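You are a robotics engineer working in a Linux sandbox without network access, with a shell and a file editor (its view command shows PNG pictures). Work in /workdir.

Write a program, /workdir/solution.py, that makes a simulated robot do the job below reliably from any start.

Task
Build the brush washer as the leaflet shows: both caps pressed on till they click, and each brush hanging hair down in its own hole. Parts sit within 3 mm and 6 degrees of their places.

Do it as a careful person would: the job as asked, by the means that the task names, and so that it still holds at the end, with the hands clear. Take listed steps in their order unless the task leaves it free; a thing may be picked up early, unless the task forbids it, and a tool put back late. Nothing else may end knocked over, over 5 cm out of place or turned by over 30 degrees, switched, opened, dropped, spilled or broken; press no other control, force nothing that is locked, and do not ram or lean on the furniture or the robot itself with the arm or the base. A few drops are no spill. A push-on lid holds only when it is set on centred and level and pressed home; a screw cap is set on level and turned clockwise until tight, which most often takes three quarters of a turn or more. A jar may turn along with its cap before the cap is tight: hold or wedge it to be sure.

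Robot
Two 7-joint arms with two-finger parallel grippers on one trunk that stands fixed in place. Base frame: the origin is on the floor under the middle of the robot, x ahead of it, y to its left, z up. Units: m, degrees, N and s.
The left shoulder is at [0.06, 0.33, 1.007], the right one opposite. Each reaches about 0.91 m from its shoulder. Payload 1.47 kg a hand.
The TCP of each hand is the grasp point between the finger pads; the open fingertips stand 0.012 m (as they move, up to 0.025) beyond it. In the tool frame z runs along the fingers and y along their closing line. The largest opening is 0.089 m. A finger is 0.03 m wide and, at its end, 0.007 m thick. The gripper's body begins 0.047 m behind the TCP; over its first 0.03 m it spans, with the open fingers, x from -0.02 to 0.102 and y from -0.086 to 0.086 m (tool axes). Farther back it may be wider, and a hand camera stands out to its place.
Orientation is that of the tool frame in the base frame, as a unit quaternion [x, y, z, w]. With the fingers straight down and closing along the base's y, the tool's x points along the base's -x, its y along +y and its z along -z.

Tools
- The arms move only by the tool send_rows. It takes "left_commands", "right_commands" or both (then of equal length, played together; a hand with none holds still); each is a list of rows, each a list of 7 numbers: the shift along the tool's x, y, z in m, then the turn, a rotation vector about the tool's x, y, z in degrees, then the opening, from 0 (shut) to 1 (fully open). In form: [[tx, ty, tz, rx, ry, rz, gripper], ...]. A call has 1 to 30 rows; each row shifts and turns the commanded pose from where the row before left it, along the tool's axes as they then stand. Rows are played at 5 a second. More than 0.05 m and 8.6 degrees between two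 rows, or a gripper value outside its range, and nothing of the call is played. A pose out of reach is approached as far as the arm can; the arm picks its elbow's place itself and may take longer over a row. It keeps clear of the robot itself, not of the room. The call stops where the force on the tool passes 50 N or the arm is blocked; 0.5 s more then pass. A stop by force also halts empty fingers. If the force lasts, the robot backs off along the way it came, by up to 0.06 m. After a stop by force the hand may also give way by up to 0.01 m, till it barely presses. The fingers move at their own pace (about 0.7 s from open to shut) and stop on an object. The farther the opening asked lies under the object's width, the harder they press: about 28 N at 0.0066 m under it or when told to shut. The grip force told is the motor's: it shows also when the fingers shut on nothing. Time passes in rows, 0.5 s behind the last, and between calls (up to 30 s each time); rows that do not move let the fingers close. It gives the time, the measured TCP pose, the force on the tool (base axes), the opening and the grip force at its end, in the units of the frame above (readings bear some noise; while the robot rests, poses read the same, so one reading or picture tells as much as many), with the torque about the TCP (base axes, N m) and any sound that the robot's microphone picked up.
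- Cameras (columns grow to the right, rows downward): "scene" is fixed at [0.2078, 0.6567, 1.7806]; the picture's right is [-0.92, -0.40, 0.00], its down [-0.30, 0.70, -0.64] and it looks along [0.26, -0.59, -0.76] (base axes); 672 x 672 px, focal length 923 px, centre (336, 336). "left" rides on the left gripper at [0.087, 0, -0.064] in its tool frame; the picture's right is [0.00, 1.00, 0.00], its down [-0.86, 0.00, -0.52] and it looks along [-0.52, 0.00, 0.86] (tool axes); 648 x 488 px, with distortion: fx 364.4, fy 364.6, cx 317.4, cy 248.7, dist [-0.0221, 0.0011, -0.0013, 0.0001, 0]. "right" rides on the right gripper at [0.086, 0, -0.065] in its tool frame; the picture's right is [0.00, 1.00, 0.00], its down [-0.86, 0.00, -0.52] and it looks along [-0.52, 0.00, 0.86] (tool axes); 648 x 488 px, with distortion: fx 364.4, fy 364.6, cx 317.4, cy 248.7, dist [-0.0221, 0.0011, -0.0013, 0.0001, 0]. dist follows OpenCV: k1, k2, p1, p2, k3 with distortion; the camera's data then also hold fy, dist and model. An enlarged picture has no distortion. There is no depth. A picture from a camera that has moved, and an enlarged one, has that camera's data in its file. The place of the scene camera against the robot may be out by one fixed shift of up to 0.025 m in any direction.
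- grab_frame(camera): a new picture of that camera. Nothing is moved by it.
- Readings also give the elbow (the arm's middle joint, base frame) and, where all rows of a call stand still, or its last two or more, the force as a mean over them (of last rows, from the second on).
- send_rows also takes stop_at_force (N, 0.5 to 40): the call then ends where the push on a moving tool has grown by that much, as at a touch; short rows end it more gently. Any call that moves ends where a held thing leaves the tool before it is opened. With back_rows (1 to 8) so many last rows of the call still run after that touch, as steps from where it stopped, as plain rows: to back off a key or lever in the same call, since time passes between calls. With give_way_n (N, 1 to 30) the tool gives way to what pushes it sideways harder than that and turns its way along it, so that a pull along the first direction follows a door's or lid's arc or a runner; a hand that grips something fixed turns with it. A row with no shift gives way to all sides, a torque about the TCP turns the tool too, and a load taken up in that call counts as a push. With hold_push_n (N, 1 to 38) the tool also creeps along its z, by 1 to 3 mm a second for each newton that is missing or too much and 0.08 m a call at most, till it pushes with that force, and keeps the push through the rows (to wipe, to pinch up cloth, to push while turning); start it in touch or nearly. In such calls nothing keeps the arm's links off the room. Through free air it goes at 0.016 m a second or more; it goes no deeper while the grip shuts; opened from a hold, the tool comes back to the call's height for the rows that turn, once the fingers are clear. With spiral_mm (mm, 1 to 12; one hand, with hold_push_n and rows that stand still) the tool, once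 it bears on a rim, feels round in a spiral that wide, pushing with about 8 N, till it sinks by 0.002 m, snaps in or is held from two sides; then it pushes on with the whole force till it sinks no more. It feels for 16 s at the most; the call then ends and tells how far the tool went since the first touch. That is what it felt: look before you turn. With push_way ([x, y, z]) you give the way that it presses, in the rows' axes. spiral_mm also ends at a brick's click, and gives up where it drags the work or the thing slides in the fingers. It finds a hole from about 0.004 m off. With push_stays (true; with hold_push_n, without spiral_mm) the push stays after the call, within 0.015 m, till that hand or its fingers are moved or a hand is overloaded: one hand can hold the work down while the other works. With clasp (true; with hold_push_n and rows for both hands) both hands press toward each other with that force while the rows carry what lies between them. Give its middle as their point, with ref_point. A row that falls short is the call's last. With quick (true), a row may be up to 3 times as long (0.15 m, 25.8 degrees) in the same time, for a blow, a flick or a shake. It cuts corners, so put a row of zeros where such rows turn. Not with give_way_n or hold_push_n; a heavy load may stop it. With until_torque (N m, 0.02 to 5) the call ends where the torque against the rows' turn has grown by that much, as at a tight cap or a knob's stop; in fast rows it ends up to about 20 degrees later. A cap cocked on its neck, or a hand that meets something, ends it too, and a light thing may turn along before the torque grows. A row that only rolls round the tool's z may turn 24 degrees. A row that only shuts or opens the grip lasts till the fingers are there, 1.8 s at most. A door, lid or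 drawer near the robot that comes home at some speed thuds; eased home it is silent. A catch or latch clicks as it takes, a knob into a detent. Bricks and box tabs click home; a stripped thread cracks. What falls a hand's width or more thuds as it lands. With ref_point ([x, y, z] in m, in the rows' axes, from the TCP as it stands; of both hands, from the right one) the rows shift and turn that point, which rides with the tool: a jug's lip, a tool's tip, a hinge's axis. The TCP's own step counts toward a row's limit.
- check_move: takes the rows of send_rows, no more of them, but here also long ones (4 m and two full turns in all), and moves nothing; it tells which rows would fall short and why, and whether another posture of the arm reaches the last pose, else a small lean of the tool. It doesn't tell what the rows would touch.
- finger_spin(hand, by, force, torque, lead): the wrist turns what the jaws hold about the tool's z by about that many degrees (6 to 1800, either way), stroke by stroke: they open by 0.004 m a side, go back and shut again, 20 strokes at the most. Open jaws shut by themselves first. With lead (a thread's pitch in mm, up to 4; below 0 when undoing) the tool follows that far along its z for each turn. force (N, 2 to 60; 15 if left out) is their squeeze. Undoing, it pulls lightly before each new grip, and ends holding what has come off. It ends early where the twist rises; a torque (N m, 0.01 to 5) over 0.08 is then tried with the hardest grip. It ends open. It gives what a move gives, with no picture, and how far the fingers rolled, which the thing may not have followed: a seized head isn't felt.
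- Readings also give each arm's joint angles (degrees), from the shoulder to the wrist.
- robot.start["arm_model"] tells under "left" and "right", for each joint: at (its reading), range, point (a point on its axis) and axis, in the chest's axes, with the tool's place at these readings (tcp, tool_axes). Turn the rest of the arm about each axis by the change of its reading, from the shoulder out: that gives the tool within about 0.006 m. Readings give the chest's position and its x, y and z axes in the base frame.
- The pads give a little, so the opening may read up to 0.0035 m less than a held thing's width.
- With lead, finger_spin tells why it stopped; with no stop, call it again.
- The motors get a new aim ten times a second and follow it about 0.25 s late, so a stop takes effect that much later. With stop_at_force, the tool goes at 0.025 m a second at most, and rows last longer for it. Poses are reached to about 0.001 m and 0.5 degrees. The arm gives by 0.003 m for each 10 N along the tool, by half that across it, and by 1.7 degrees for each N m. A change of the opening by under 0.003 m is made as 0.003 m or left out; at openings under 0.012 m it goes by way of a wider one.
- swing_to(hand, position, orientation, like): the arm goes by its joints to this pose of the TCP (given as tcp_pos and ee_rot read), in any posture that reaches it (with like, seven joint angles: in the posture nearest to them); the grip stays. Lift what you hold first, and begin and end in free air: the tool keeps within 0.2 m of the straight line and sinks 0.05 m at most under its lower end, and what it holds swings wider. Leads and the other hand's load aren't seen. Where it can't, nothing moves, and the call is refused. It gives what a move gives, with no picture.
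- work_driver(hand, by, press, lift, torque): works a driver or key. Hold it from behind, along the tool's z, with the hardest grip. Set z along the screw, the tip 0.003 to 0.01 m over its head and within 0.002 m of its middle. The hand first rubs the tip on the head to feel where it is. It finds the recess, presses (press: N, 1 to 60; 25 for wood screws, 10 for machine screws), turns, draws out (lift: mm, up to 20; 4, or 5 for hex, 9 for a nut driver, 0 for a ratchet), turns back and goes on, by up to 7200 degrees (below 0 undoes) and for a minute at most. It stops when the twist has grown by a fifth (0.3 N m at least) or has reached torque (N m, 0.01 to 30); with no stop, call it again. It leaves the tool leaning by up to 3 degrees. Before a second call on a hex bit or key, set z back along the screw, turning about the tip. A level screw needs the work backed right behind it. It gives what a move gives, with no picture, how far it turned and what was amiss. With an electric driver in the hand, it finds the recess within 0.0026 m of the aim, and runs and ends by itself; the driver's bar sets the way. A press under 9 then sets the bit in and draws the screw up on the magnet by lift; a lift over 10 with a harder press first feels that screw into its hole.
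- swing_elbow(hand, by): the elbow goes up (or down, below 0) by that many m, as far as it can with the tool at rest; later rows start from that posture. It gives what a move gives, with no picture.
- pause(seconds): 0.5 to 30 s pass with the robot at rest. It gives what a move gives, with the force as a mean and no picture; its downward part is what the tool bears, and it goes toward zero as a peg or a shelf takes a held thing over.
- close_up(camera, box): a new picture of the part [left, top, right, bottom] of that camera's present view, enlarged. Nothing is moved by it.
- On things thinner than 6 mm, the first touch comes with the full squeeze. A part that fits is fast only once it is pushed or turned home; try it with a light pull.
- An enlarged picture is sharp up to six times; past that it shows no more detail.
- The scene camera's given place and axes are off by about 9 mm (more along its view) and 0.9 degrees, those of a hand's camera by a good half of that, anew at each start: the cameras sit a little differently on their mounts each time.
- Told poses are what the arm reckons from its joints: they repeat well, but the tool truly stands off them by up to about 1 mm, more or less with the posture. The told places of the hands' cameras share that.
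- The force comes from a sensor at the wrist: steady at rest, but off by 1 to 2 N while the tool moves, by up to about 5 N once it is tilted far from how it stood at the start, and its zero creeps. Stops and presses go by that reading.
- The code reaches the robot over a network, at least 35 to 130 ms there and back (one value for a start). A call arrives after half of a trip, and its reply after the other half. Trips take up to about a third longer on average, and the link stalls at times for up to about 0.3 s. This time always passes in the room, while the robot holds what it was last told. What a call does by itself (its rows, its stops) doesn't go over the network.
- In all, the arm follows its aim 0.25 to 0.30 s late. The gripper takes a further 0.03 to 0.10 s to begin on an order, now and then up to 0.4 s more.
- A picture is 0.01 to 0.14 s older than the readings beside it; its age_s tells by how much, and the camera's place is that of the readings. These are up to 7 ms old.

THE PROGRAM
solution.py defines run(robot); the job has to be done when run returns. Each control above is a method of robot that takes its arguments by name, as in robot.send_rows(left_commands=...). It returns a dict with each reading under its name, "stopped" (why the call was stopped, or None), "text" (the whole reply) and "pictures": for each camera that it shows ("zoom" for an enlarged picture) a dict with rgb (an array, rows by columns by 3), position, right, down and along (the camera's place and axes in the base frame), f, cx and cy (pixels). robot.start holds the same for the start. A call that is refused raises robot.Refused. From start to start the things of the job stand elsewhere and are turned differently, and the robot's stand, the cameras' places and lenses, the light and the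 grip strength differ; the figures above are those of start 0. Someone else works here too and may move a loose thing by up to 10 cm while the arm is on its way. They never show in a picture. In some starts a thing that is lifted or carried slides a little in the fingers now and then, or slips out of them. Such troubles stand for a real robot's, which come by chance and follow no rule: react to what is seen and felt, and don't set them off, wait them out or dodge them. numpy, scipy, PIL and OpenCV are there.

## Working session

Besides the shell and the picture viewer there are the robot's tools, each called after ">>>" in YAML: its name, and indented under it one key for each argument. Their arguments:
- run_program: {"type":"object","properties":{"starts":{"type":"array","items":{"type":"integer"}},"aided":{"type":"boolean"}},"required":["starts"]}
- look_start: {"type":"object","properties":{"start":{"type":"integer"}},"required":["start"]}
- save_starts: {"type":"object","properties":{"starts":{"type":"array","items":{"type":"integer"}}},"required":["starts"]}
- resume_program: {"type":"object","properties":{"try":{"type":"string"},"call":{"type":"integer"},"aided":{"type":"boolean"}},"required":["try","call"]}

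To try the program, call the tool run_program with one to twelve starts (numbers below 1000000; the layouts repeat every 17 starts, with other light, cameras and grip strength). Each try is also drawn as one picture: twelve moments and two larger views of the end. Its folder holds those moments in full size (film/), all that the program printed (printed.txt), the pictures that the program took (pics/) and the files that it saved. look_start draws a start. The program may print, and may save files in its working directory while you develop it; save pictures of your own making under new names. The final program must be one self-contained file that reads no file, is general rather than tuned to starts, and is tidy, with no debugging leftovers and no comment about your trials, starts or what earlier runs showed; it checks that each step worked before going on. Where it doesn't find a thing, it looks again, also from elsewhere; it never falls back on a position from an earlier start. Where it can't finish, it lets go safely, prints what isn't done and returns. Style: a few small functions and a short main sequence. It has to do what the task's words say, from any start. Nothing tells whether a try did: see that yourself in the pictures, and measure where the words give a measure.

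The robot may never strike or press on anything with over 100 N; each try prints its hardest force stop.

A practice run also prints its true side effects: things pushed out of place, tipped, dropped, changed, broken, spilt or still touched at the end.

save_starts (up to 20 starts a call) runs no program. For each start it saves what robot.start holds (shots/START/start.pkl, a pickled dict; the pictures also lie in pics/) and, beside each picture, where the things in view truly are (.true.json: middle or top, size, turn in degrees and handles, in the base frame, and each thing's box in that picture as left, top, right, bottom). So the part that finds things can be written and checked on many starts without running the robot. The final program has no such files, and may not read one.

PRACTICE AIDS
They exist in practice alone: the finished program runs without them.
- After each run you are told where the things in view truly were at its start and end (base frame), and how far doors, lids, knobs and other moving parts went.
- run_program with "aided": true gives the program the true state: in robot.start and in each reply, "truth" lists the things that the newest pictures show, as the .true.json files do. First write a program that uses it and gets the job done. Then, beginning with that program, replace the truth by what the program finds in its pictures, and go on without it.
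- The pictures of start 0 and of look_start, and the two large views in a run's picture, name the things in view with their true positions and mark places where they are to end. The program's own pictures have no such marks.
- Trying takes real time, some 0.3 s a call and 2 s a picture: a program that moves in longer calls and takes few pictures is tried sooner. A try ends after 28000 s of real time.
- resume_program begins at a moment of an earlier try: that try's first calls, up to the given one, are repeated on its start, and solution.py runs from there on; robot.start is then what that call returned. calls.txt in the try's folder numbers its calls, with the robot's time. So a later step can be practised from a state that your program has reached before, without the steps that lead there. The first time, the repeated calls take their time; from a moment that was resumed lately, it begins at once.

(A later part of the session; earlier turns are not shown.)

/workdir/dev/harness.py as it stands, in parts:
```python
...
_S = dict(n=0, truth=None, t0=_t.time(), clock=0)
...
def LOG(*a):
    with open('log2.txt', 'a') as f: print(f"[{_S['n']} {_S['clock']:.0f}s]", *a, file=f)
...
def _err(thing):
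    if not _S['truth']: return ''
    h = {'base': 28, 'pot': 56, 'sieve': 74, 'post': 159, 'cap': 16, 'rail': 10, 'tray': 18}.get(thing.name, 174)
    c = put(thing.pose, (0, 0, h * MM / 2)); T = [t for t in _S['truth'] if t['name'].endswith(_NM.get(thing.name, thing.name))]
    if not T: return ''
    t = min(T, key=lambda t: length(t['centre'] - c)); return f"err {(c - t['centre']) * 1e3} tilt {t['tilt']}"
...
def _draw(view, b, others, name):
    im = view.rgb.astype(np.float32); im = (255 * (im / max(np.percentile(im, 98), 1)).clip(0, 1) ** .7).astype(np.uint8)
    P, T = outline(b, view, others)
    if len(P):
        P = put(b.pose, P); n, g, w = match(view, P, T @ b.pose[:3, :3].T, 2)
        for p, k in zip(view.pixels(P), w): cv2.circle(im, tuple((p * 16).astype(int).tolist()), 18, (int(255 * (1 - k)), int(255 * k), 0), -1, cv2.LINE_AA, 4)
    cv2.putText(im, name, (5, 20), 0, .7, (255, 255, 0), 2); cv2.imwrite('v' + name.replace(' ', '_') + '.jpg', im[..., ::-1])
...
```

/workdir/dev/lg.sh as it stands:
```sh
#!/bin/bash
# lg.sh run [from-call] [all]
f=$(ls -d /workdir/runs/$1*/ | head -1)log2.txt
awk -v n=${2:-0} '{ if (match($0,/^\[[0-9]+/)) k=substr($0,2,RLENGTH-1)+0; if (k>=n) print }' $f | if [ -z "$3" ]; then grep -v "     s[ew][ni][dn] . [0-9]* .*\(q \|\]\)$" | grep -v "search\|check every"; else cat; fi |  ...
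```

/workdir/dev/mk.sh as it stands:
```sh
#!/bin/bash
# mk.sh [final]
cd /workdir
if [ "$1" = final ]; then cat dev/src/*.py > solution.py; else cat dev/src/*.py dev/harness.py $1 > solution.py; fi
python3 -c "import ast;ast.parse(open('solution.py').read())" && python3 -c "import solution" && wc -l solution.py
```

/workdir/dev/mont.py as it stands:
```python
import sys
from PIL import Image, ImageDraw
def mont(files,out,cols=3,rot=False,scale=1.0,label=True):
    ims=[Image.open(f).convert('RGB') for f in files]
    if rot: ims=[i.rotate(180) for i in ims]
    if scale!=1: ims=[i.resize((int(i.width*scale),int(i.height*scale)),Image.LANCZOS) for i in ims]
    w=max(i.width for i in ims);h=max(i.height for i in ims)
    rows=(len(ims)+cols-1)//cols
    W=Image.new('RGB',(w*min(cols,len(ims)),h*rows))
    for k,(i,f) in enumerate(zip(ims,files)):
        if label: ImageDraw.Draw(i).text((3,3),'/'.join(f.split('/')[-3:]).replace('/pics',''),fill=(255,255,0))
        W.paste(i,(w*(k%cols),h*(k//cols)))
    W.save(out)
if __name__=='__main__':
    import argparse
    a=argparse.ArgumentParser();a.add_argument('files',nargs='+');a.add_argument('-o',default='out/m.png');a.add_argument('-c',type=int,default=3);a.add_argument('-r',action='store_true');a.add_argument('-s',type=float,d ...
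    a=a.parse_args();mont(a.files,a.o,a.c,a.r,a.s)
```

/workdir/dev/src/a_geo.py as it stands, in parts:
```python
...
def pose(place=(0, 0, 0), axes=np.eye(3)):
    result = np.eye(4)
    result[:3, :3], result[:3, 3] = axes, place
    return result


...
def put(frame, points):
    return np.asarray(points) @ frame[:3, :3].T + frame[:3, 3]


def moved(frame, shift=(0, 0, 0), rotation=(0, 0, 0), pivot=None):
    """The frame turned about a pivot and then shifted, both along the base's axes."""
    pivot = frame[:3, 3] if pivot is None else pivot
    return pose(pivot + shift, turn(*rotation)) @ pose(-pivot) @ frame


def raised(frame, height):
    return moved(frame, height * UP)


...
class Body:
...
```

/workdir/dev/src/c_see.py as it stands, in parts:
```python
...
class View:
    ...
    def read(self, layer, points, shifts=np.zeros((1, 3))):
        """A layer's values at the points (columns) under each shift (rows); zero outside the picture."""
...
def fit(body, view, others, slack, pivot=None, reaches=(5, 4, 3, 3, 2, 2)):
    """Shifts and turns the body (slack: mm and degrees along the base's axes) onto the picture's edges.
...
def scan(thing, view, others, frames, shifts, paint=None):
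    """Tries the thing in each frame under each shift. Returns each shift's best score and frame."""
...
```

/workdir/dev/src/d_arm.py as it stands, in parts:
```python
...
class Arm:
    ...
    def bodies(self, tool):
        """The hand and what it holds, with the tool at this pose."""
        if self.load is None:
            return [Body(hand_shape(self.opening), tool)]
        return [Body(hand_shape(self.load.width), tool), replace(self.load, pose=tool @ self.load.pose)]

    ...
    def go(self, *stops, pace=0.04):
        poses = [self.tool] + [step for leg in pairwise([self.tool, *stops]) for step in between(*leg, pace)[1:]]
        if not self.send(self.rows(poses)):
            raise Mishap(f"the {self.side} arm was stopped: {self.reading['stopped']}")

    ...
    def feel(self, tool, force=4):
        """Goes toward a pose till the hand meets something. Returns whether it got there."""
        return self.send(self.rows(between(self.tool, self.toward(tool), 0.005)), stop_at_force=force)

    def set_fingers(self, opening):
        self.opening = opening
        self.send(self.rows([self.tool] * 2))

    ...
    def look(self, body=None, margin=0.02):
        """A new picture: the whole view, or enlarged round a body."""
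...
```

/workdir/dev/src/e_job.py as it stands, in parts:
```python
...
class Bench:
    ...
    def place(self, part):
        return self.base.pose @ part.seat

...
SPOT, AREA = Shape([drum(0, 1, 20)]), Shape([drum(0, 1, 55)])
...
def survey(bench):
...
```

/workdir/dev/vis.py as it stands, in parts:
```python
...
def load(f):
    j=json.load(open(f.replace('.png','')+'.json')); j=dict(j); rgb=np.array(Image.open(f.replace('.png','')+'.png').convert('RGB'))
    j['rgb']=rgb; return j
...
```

```bash
cd /workdir; dev/lg.sh 018 55 | grep -v "^ \|^  " | head -90
```

```text
[56 79s] ===== pot
[57 79s] PLAN pot left grip [0] head -13 roll -0.00 ext 0.355 crowd 0.0; head -38 roll 0.00 ext 0.533 crowd 0.0; 0.9s
[60 85s] see pot 0.72 at [592.5 204.8 764.3] moved [ 1.1 -0.1 0.2] [-0. 0. -3.] err [ 0.5 -0.3 0.3] tilt 0
[63 87s] see pot 0.68 at [592.5 204.8 764.3] moved [0.1 0. 0.1] [-0. -0. 3.] err [ 0.5 -0.2 0.3] tilt 0
[71 98s] see base 0.73 at [ 640.7 -136.8 760.1] moved [0.2 0.2 0.1] [-0. -0.2 0.3] err [0.6 0.2 0.1] tilt 0
[73 100s] held pot 0.60 at [-23.4 0.9 37.7] moved [ 0.2 0.9 -0.4] [-0.1 0.1 -0.1] err [ 0.4 -0.3 0.8] tilt 0
[78 105s] send l 3 [ 612.2 -140.8 816.7] F [-0.4, -0.5, 0.8] w 57.6 q stopped in row 3 (left hand): 
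[83 110s] see pot 0.78 at [ 611.3 -140.5 772.4] moved [0.5 0.4 0.4] [ 0.1 0.3 -3. ] err [ 0.4 -0.5 0.4] tilt 0
[84 116s] ===== sieve
[85 116s] PLAN sieve left grip [0] head -27 roll 0.00 ext 0.380 crowd 0.0; head -22 roll -0.00 ext 0.532 crowd 1.8; 0.8s
[88 121s] see sieve 0.86 at [596.4 114.7 764.9] moved [0.5 0.1 0.5] [ 0.1 0. -0. ] err [ 0.5 -0.3 0.9] tilt 0
[91 124s] see sieve 0.80 at [596.3 114.6 765.1] moved [-0.1 -0.2 0.3] [0. 0. 0.] err [ 0.4 -0.5 1.1] tilt 0
[99 134s] see pot 0.83 at [ 611.8 -140.7 772.3] moved [ 0.5 -0.2 -0. ] [-0. 0. 0.] err [ 0.9 -0.7 0.3] tilt 0
[101 135s] held sieve 0.71 at [-33.3 -0.1 68.9] moved [ 0.9 -0.2 -0.8] [ 0.4 -0.2 0.1] err [ 1.1 -0.7 2.6] tilt 1
[106 143s] send l 12 [ 605.6 -138.3 854.3] F [-0.2, -0.7, 1.2] w 16.0 q [2, 56, 57, 87, -81, 47, 65] stopped in row 12 (left hand): 
[111 147s] see sieve 0.81 at [ 611.1 -141. 776.6] moved [ 0.3 -0.2 0.6] [ 0.1 0.3 -0.1] err [ 0.2 -0.1 0.6] tilt 0
[112 153s] ===== post
[113 153s] PLAN post left grip [1] head -15 roll 0.00 ext 0.396 crowd 0.0; head -37 roll -0.00 ext 0.602 crowd 0.0; 1.8s
[116 158s] see post 0.66 at [681.8 214. 766. ] moved [ 0.6 -0.4 0. ] [-0. 0.1 0. ] err [0.5 0.1 0.5] tilt 0
[119 161s] see post 0.90 at [681.7 214.1 766. ] moved [-0.1 0.1 -0. ] [ 0. 0.1 -3. ] err [0.5 0. 0.5] tilt 0
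[127 173s] see base 0.77 at [ 639.9 -137.1 760.1] moved [-0.7 -0.2 0. ] [ 0.1 -0. 0.1] err [-0.1 -0.1 0.1] tilt 0
[129 175s] held post 0.70 at [-86. 0.7 92.4] moved [ 0.3 0.8 -0. ] [-0.1 -0. -0.1] err [ 0.1 -0.3 0.5] tilt 0
[134 181s] send l 5 [ 683.3 -222.4 900.6] F [-0.1, -0.9, 1.2] w 14.1 q stopped in row 5 (left hand): 
[139 186s] see post 0.61 at [ 684.5 -226.9 774.3] moved [-3.9 -0.5 0. ] [0.2 0.2 0.5] err [-1.5 -0.2 0.8] tilt 2
[140 191s] ===== post
[141 191s] PLAN post right grip [0] head 38 roll -0.00 ext 0.589 crowd 0.0; head 23 roll 0.00 ext 0.469 crowd 0.0; 1.9s
[144 198s] see post 0.77 at [684.6 154.4 766.1] moved [-0.4 -0.4 0. ] [-0.2 0.3 3.2] err [0.2 0.4 0.6] tilt 0
[147 201s] see post 0.81 at [684.5 153.9 766.1] moved [-0.1 -0.5 0. ] [-0.1 0.1 -0.1] err [0.2 0.1 0.6] tilt 0
[155 210s] see base 0.71 at [ 640.3 -136.8 759.9] moved [ 0.4 0.3 -0.2] [ 0.3 1. -0.4] err [ 0.5 0.1 -0.1] tilt 0
[157 212s] held post 0.72 at [-64.7 0. 109.6] moved [ 0.6 -0.1 -0.4] [0.2 0. 0.1] err [ 0.4 -0.2 0.6] tilt 0
[162 218s] send r 4 [660.4 -40.7 902.2] F [0.1, -0.5, 1.1] w 13.7 q stopped in row 4 (right hand): 
[167 222s] see post 0.49 at [662.3 -35.8 774.3] moved [-1.7 2.3 0. ] [-0.2 -0.3 -2.7] err [-0.1 1. 0.8] tilt 1
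[168 226s] ===== rail
[169 226s] PLAN rail right grip [0] head 89 roll 0.01 ext 0.597 crowd 3.0; head 97 roll -0.01 ext 0.590 crowd 0.0; 1.0s
[172 233s] see rail 0.88 at [ 712.4 -421.8 764.7] moved [0.3 0.8 0.3] [-0.3 -0. -0. ] err [1.3 0.3 0.7] tilt 0
[175 236s] see rail 0.89 at [ 712.1 -421.6 764.7] moved [-0.4 0.2 -0. ] [0.4 0.3 0. ] err [1. 0.4 0.7] tilt 0
[183 246s] see post 0.29 at [ 690.2 -223.4 772.8] moved [ 5.7 3.5 -0. ] [ 0. -0.2 3. ] err [ 5.4 2.8 -0.8] tilt 2
[188 253s] see base 0.23 at [ 559.8 -421.4 759.9] moved [ 0.1 -1.6 -0. ] [ 0.3 0. -0.2] err [ -80.1 -284.3 -0.1] tilt 0
[190 255s] see base 0.25 at [ 679.8 -406.1 760. ] moved [-1.4 -1.1 0. ] [ 0.2 0.1 -0. ] err [ 40.1 -269.1 -0. ] tilt 0
[195 260s] see base 0.52 at [ 640.6 -136.9 760. ] moved [ 0.8 -0.7 0.1] [0.9 0.3 0.6] err [0.5 0.2 0. ] tilt 0
[198 265s] see post 0.34 at [ 689.8 -223.8 775. ] moved [5.4 3.2 0. ] [0. 0. 0.] err [3.4 3.3 1.5] tilt 2
[203 272s] see base 0.21 at [ 562.9 -421.2 760. ] moved [ 3.1 -1.1 0. ] [-0.3 0.2 0.2] err [ -77.1 -284.1 -0. ] tilt 0
[205 274s] see base 0.18 at [ 608. -406.4 759.9] moved [-2.8 -1. 0. ] [ 0.1 -0.7 3. ] err [ -32.4 -269.3 -0.1] tilt 0
[207 276s] see base 0.23 at [ 678.1 -410.5 760. ] moved [-2. -5. -0.] [-0.9 -0.3 -3. ] err [ 38. -273.1 -0. ] tilt 0
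[212 281s] see base 0.51 at [ 640.6 -136.6 760. ] moved [ 0.9 -0.8 0.1] [0.8 0.3 0.7] err [0.4 0.5 0. ] tilt 0
[212 281s] MISHAP the post is not in its place
[212 281s] Traceback (most recent call last):
<run_path>.Mishap: the post is not in its place

[212 281s] END real 348 cpu 28
```

View /workdir/runs/018_start5/film.png

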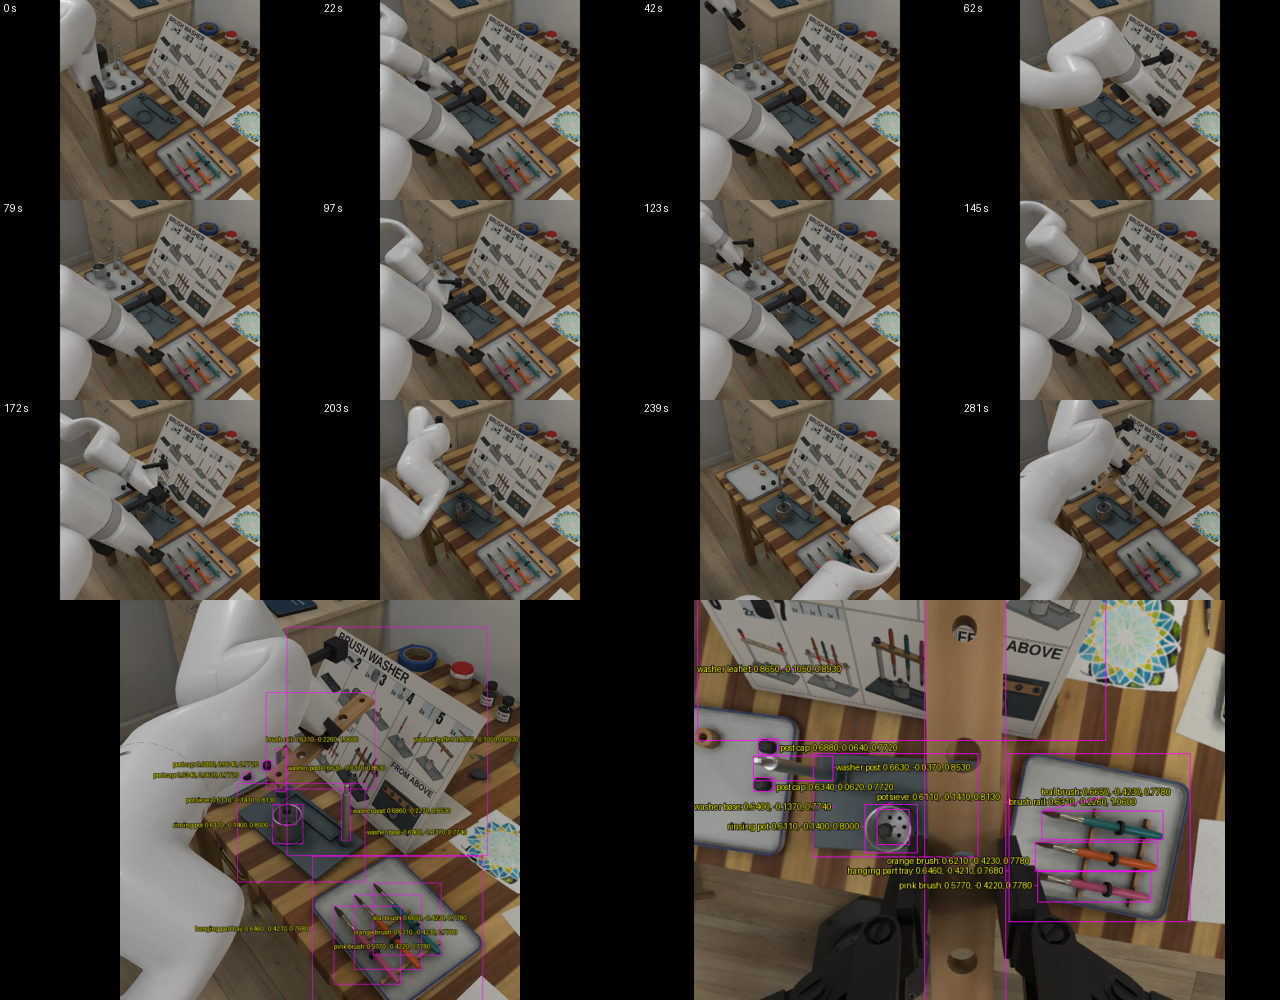

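```bash
cd /workdir; python3 dev/mont.py runs/018_start5/v139*.jpg runs/018_start5/v167*.jpg runs/018_start5/v183*.jpg runs/018_start5/v175*.jpg -c 2 -s 1.1 -o out/a.png; dev/lg.sh 018 127 all | head -16
```

```text
[127 173s] see base 0.77 at [ 639.9 -137.1 760.1] moved [-0.7 -0.2 0. ] [ 0.1 -0. 0.1] err [-0.1 -0.1 0.1] tilt 0
[129 175s] held post 0.70 at [-86. 0.7 92.4] moved [ 0.3 0.8 -0. ] [-0.1 -0. -0.1] err [ 0.1 -0.3 0.5] tilt 0
[130 176s] send l 3 [ 682.4 -221.4 926.3] F [0.0, -0.9, 0.0] w 14.1 q 
[131 177s] send l 1 [ 682. -222.5 921.8] F [-0.1, -0.9, 0.1] w 14.1 q 
[132 178s] send l 1 [ 683.2 -222.2 919.5] F [-0.3, -0.9, 0.2] w 14.1 q 
[133 179s] send l 1 [ 682.2 -221.6 916.6] F [-0.2, -0.7, 0.1] w 14.1 q 
[134 181s] send l 5 [ 683.3 -222.4 900.6] F [-0.1, -0.9, 1.2] w 14.1 q stopped in row 5 (left hand): 
[135 182s] send l 1 [ 683.3 -222.4 900.5] F [0.0, -0.8, 0.7] w 33.6 q 
[136 183s] send l 3 [ 682.9 -222.7 975.6] F [-0.3, -1.0, 0.7] w 33.6 q 
[137 184s] send l 1 [ 682.6 -222.9 975.5] F [-0.4, -1.0, 0.5] w 88.7 q 
[139 186s] see post 0.61 at [ 684.5 -226.9 774.3] moved [-3.9 -0.5 0. ] [0.2 0.2 0.5] err [-1.5 -0.2 0.8] tilt 2
[140 191s] send l 23 [ 422.8 452.4 1098.7] F [0.4, -0.6, 0.4] w 88.7 q [-113, 85, 139, 136, -65, 91, 31]
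[140 191s] ===== post
[141 191s] check every row is in reach
[141 191s] PLAN post right grip [0] head 38 roll -0.00 ext 0.589 crowd 0.0; head 23 roll 0.00 ext 0.469 crowd 0.0; 1.9s
[142 197s] send r 21 [680.1 152.4 995.6] F [0.4, -0.4, 0.7] w 88.7 q [8, 56, 59, 61, -59, 52, 24]
```

View /workdir/out/a.png

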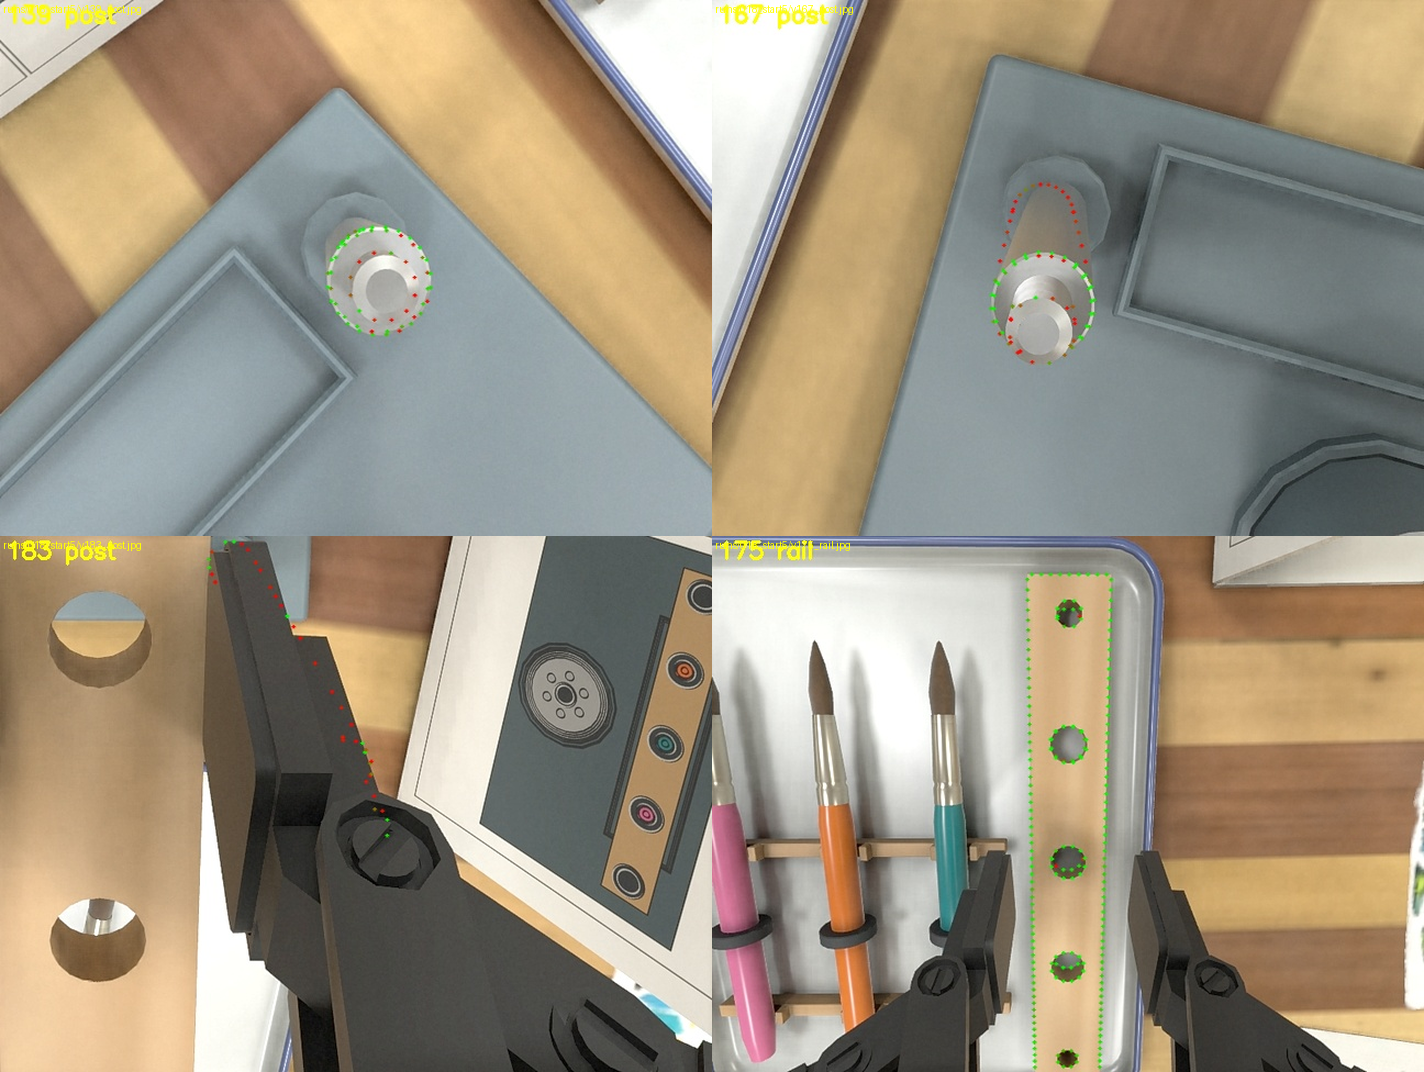

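```bash
cd /workdir; cat > dev/res.py <<'E'
"""res.py RUN STATE [CALL extra.py]"""
import sys,glob,pickle,base64,subprocess
run,n=sys.argv[1],int(sys.argv[2])
d=pickle.load(open(glob.glob(f'/workdir/runs/{run}*/state{n}.pkl')[0],'rb')); d['n']=int(sys.argv[3]) if len(sys.argv)>3 else n
extra=open(sys.argv[4]).read() if len(sys.argv)>4 else ''
open('/workdir/dev/_res.py','w').write(f"\nimport base64\n_RESUME=_pk.loads(base64.b64decode({base64.b64encode(pickle.dumps(d))!r}))\n"+extra)
subprocess.run(['/workdir/dev/mk.sh','dev/_res.py'])
E
cat > dev/x1.py <<'E'
def lean(bench, arm, post, tag):
    g = replace(post, pose=bench.place(post)); view = arm.look(Body(SPOT, pose(put(g.pose, (0, 0, .15)))))
    oth = arm.bodies(arm.tool)[:1] + [bench.base]; pv = put(g.pose, (0, 0, .007))
    frames = [moved(g.pose, 0, (a, b, 0), pv) for a in np.arange(-2.4, 2.5, .2) for b in np.arange(-2.4, 2.5, .2)]
    s, f = scan(g, view, oth, frames, np.zeros((1, 3))); g.pose = f[0]
    q = fit(g, view, oth, (.4, .4, .5, 2, 2, 0), pv); _draw(view, g, oth, f"{_S['n']:03d} {tag}")
    LOG('LEAN', tag, round(q, 2), (put(g.pose, (0, 0, .159)) - put(bench.place(post), (0, 0, .159))) * 1e3, (g.pose[:3, 3] - bench.place(post)[:3, 3]) * 1e3, _err(g))
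def _run0(robot):
    bench = Bench(robot); survey(bench); arm = bench.arms[0]; post = bench.parts[2]
    arm.opening = 0; lean(bench, arm, post, 'held')
    arm.set_fingers(.034); lean(bench, arm, post, 'open')
    for k in range(3): robot.pause(seconds=3); lean(bench, arm, post, 'wait')
    t = arm.tool
    arm.set_fingers(0); lean(bench, arm, post, 'shut')
    arm.feel(raised(arm.tool, -.02), 12); lean(bench, arm, post, 'pressed')
    arm.go(raised(arm.tool, .002))
    arm.set_fingers(.034); lean(bench, arm, post, 'open')
    for k in range(2): robot.pause(seconds=3); lean(bench, arm, post, 'wait')
    arm.go(raised(arm.tool, .075)); lean(bench, arm, post, 'up')
    robot.pause(seconds=20); lean(bench, arm, post, 'up')
E
python3 dev/res.py 018 112 134 dev/x1.py; sed -n 130,137p runs/018_start5/calls.txt | cut -c1-150
```

```text
960 solution.py
130 176.3 s send_rows
131 177.2 s send_rows
132 178.0 s send_rows
133 178.8 s send_rows
134 180.8 s send_rows
135 181.8 s send_rows
136 183.2 s send_rows
137 184.4 s send_rows
```

>>> resume_program:
  try: "018_start5"
  call: 134
  aided: true

```text
start 5: the program ran to its end; ended at 244 s after 39 calls; force stops 0; side effects: none; picture: runs/019_start5/film.png
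truly, at the start (base frame, m): washer base middle [0.64, -0.137, 0.774], turned -83.0 degrees; rinsing pot middle [0.592, 0.205, 0.792], turned -87.0 degrees; pot sieve middle [0.596, 0.115, 0.801], turned -87.0 degrees; washer post middle [0.682, 0.214, 0.845], turned -87.0 degrees; washer post middle [0.685, 0.154, 0.845], turned -87.0 degrees; brush rail middle [0.711, -0.422, 0.769], turned -91.0 degrees; orange brush middle [0.621, -0.423, 0.778], turned -1.0 degrees; teal brush middle [0.665, -0.423, 0.778], turned -1.0 degrees; pink brush middle [0.577, -0.422, 0.778], turned -1.0 degrees; post cap middle [0.688, 0.064, 0.772], turned -87.0 degrees; post cap middle [0.634, 0.062, 0.772], turned -87.0 degrees
truly, at the end (base frame, m): washer base middle [0.64, -0.137, 0.774], turned -83.0 degrees; rinsing pot middle [0.611, -0.14, 0.8], turned -113.0 degrees; pot sieve middle [0.611, -0.141, 0.813], turned -83.0 degrees; washer post middle [0.688, -0.227, 0.853], turned -110.0 degrees; washer post middle [0.685, 0.154, 0.845], turned -87.0 degrees; brush rail middle [0.711, -0.422, 0.769], turned -91.0 degrees; orange brush middle [0.621, -0.423, 0.778], turned -1.0 degrees; teal brush middle [0.665, -0.423, 0.778], turned -1.0 degrees; pink brush middle [0.577, -0.422, 0.778], turned -1.0 degrees; post cap middle [0.688, 0.064, 0.772], turned -87.0 degrees; post cap middle [0.634, 0.062, 0.772], turned -87.0 degrees; washer leaflet middle [0.865, -0.105, 0.893], turned -90.0 degrees; hanging part tray middle [0.646, -0.421, 0.768], turned -91.0 degrees; brush drawer middle [0.696, -0.06, 0.648], slid to 0.0 (shut 0.0, open 0.3); flower painting middle [0.943, -0.42, 0.761], its own corners [[0.864, -0.338, 0.762], [0.875, -0.507, 0.763], [1.02, -0.5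, 0.762], [1.014, -0.335, 0.762]], 100% lying open; washer part tray middle [0.63, 0.142, 0.77], turned -87.0 degrees
truly, parts that move: brush drawer slides from 0 (shut) to 300 (open) mm: 0 at the start, 0 to 0 on the way, 0 at the end
```

```bash
cd /workdir; dev/lg.sh 019 0 all; python3 dev/mont.py runs/019_start5/v1{39,42,45,54,58,62,65,72}*.jpg -c 3 -s .8 -o out/a.png 2>&1 | tail -1; ls runs/019_start5
```

```text
[139 183s] LEAN held 0.59 [ 0.3 -1.4 0.2] [ 0.2 -0.1 0.2] err [-0.1 -0.9 0. ] tilt 0
[140 185s] send l 1 [ 683.2 -222.6 900.5] F [-0.2, -0.9, 0.8] w 33.6 q 
[142 186s] LEAN open 0.67 [-2.9 -2. 0.1] [-0.5 -0.2 0.1] err [-0.1 -0.3 0.9] tilt 1
[145 191s] LEAN wait 0.67 [-2.9 -2. 0.1] [-0.5 -0.2 0.1] err [-0.1 -0.3 0.9] tilt 1
[148 196s] LEAN wait 0.66 [-2.9 -2. 0. ] [-0.5 -0.1 0. ] err [-0.1 -0.3 0.8] tilt 1
[151 201s] LEAN wait 0.65 [-2.9 -2. 0.1] [-0.5 -0.2 0.1] err [-0.1 -0.3 0.9] tilt 1
[152 202s] send l 1 [ 683.3 -222.5 900.5] F [-0.1, -0.8, 0.7] w 14.1 q 
[154 203s] LEAN shut 0.69 [-1.3 0. 0. ] [ 0.2 -0.2 0.1] err [ 0. -0.3 0.8] tilt 1
[155 205s] send l 5 [ 682.9 -222.7 900.4] F [-0.1, -0.5, 1.0] w 14.1 q stopped in row 5 (left hand): 
[157 206s] LEAN pressed 0.61 [-0.8 -0.3 0.2] [ 0.3 -0.1 0.2] err [ 1.3 -0.4 -0. ] tilt 0
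[158 208s] send l 1 [ 683. -222.6 902.3] F [-0.2, -0.7, 0.1] w 14.1 q 
[159 208s] send l 1 [ 683. -222.7 902.3] F [-0.2, -0.7, 0.5] w 33.6 q 
[161 210s] LEAN open 0.69 [-0.3 -2.9 -0.2] [ 0.1 0. -0.1] err [ 0.5 -0.6 0.6] tilt 1
[164 215s] LEAN wait 0.69 [-0.3 -2.9 -0.2] [ 0.1 0. -0.1] err [ 0.5 -0.6 0.6] tilt 1
[167 220s] LEAN wait 0.69 [-0.3 -2.9 -0.2] [ 0.1 0. -0.1] err [ 0.5 -0.6 0.7] tilt 1
[168 221s] send l 2 [ 682.8 -222.5 977.8] F [-0.1, -1.2, 0.8] w 33.6 q 
[170 222s] LEAN up 0.79 [-0.4 -2.6 -0.1] [-0.2 0.1 -0.1] err [ 0.3 -0.5 0.7] tilt 1
[173 244s] LEAN up 0.78 [-0.4 -2.7 -0.1] [-0.2 0.1 -0. ] err [ 0.3 -0.5 0.7] tilt 1
[173 244s] END real 247 cpu 2
FileNotFoundError: [Errno 2] No such file or directory: 'runs/019_start5/v158*.jpg'
calls.txt
film
film.png
log2.txt
pics
printed.txt
solution.py
v139_held.jpg
v142_open.jpg
v145_wait.jpg
v148_wait.jpg
v151_wait.jpg
v154_shut.jpg
v157_pressed.jpg
v161_open.jpg
v164_wait.jpg
v167_wait.jpg
v170_up.jpg
v173_up.jpg
```

```bash
cd /workdir; python3 dev/mont.py runs/019_start5/v1{39,42,61,70}*.jpg -c 2 -s 1.1 -o out/a.png 2>&1 | tail -1
```

```text
(no output)
```

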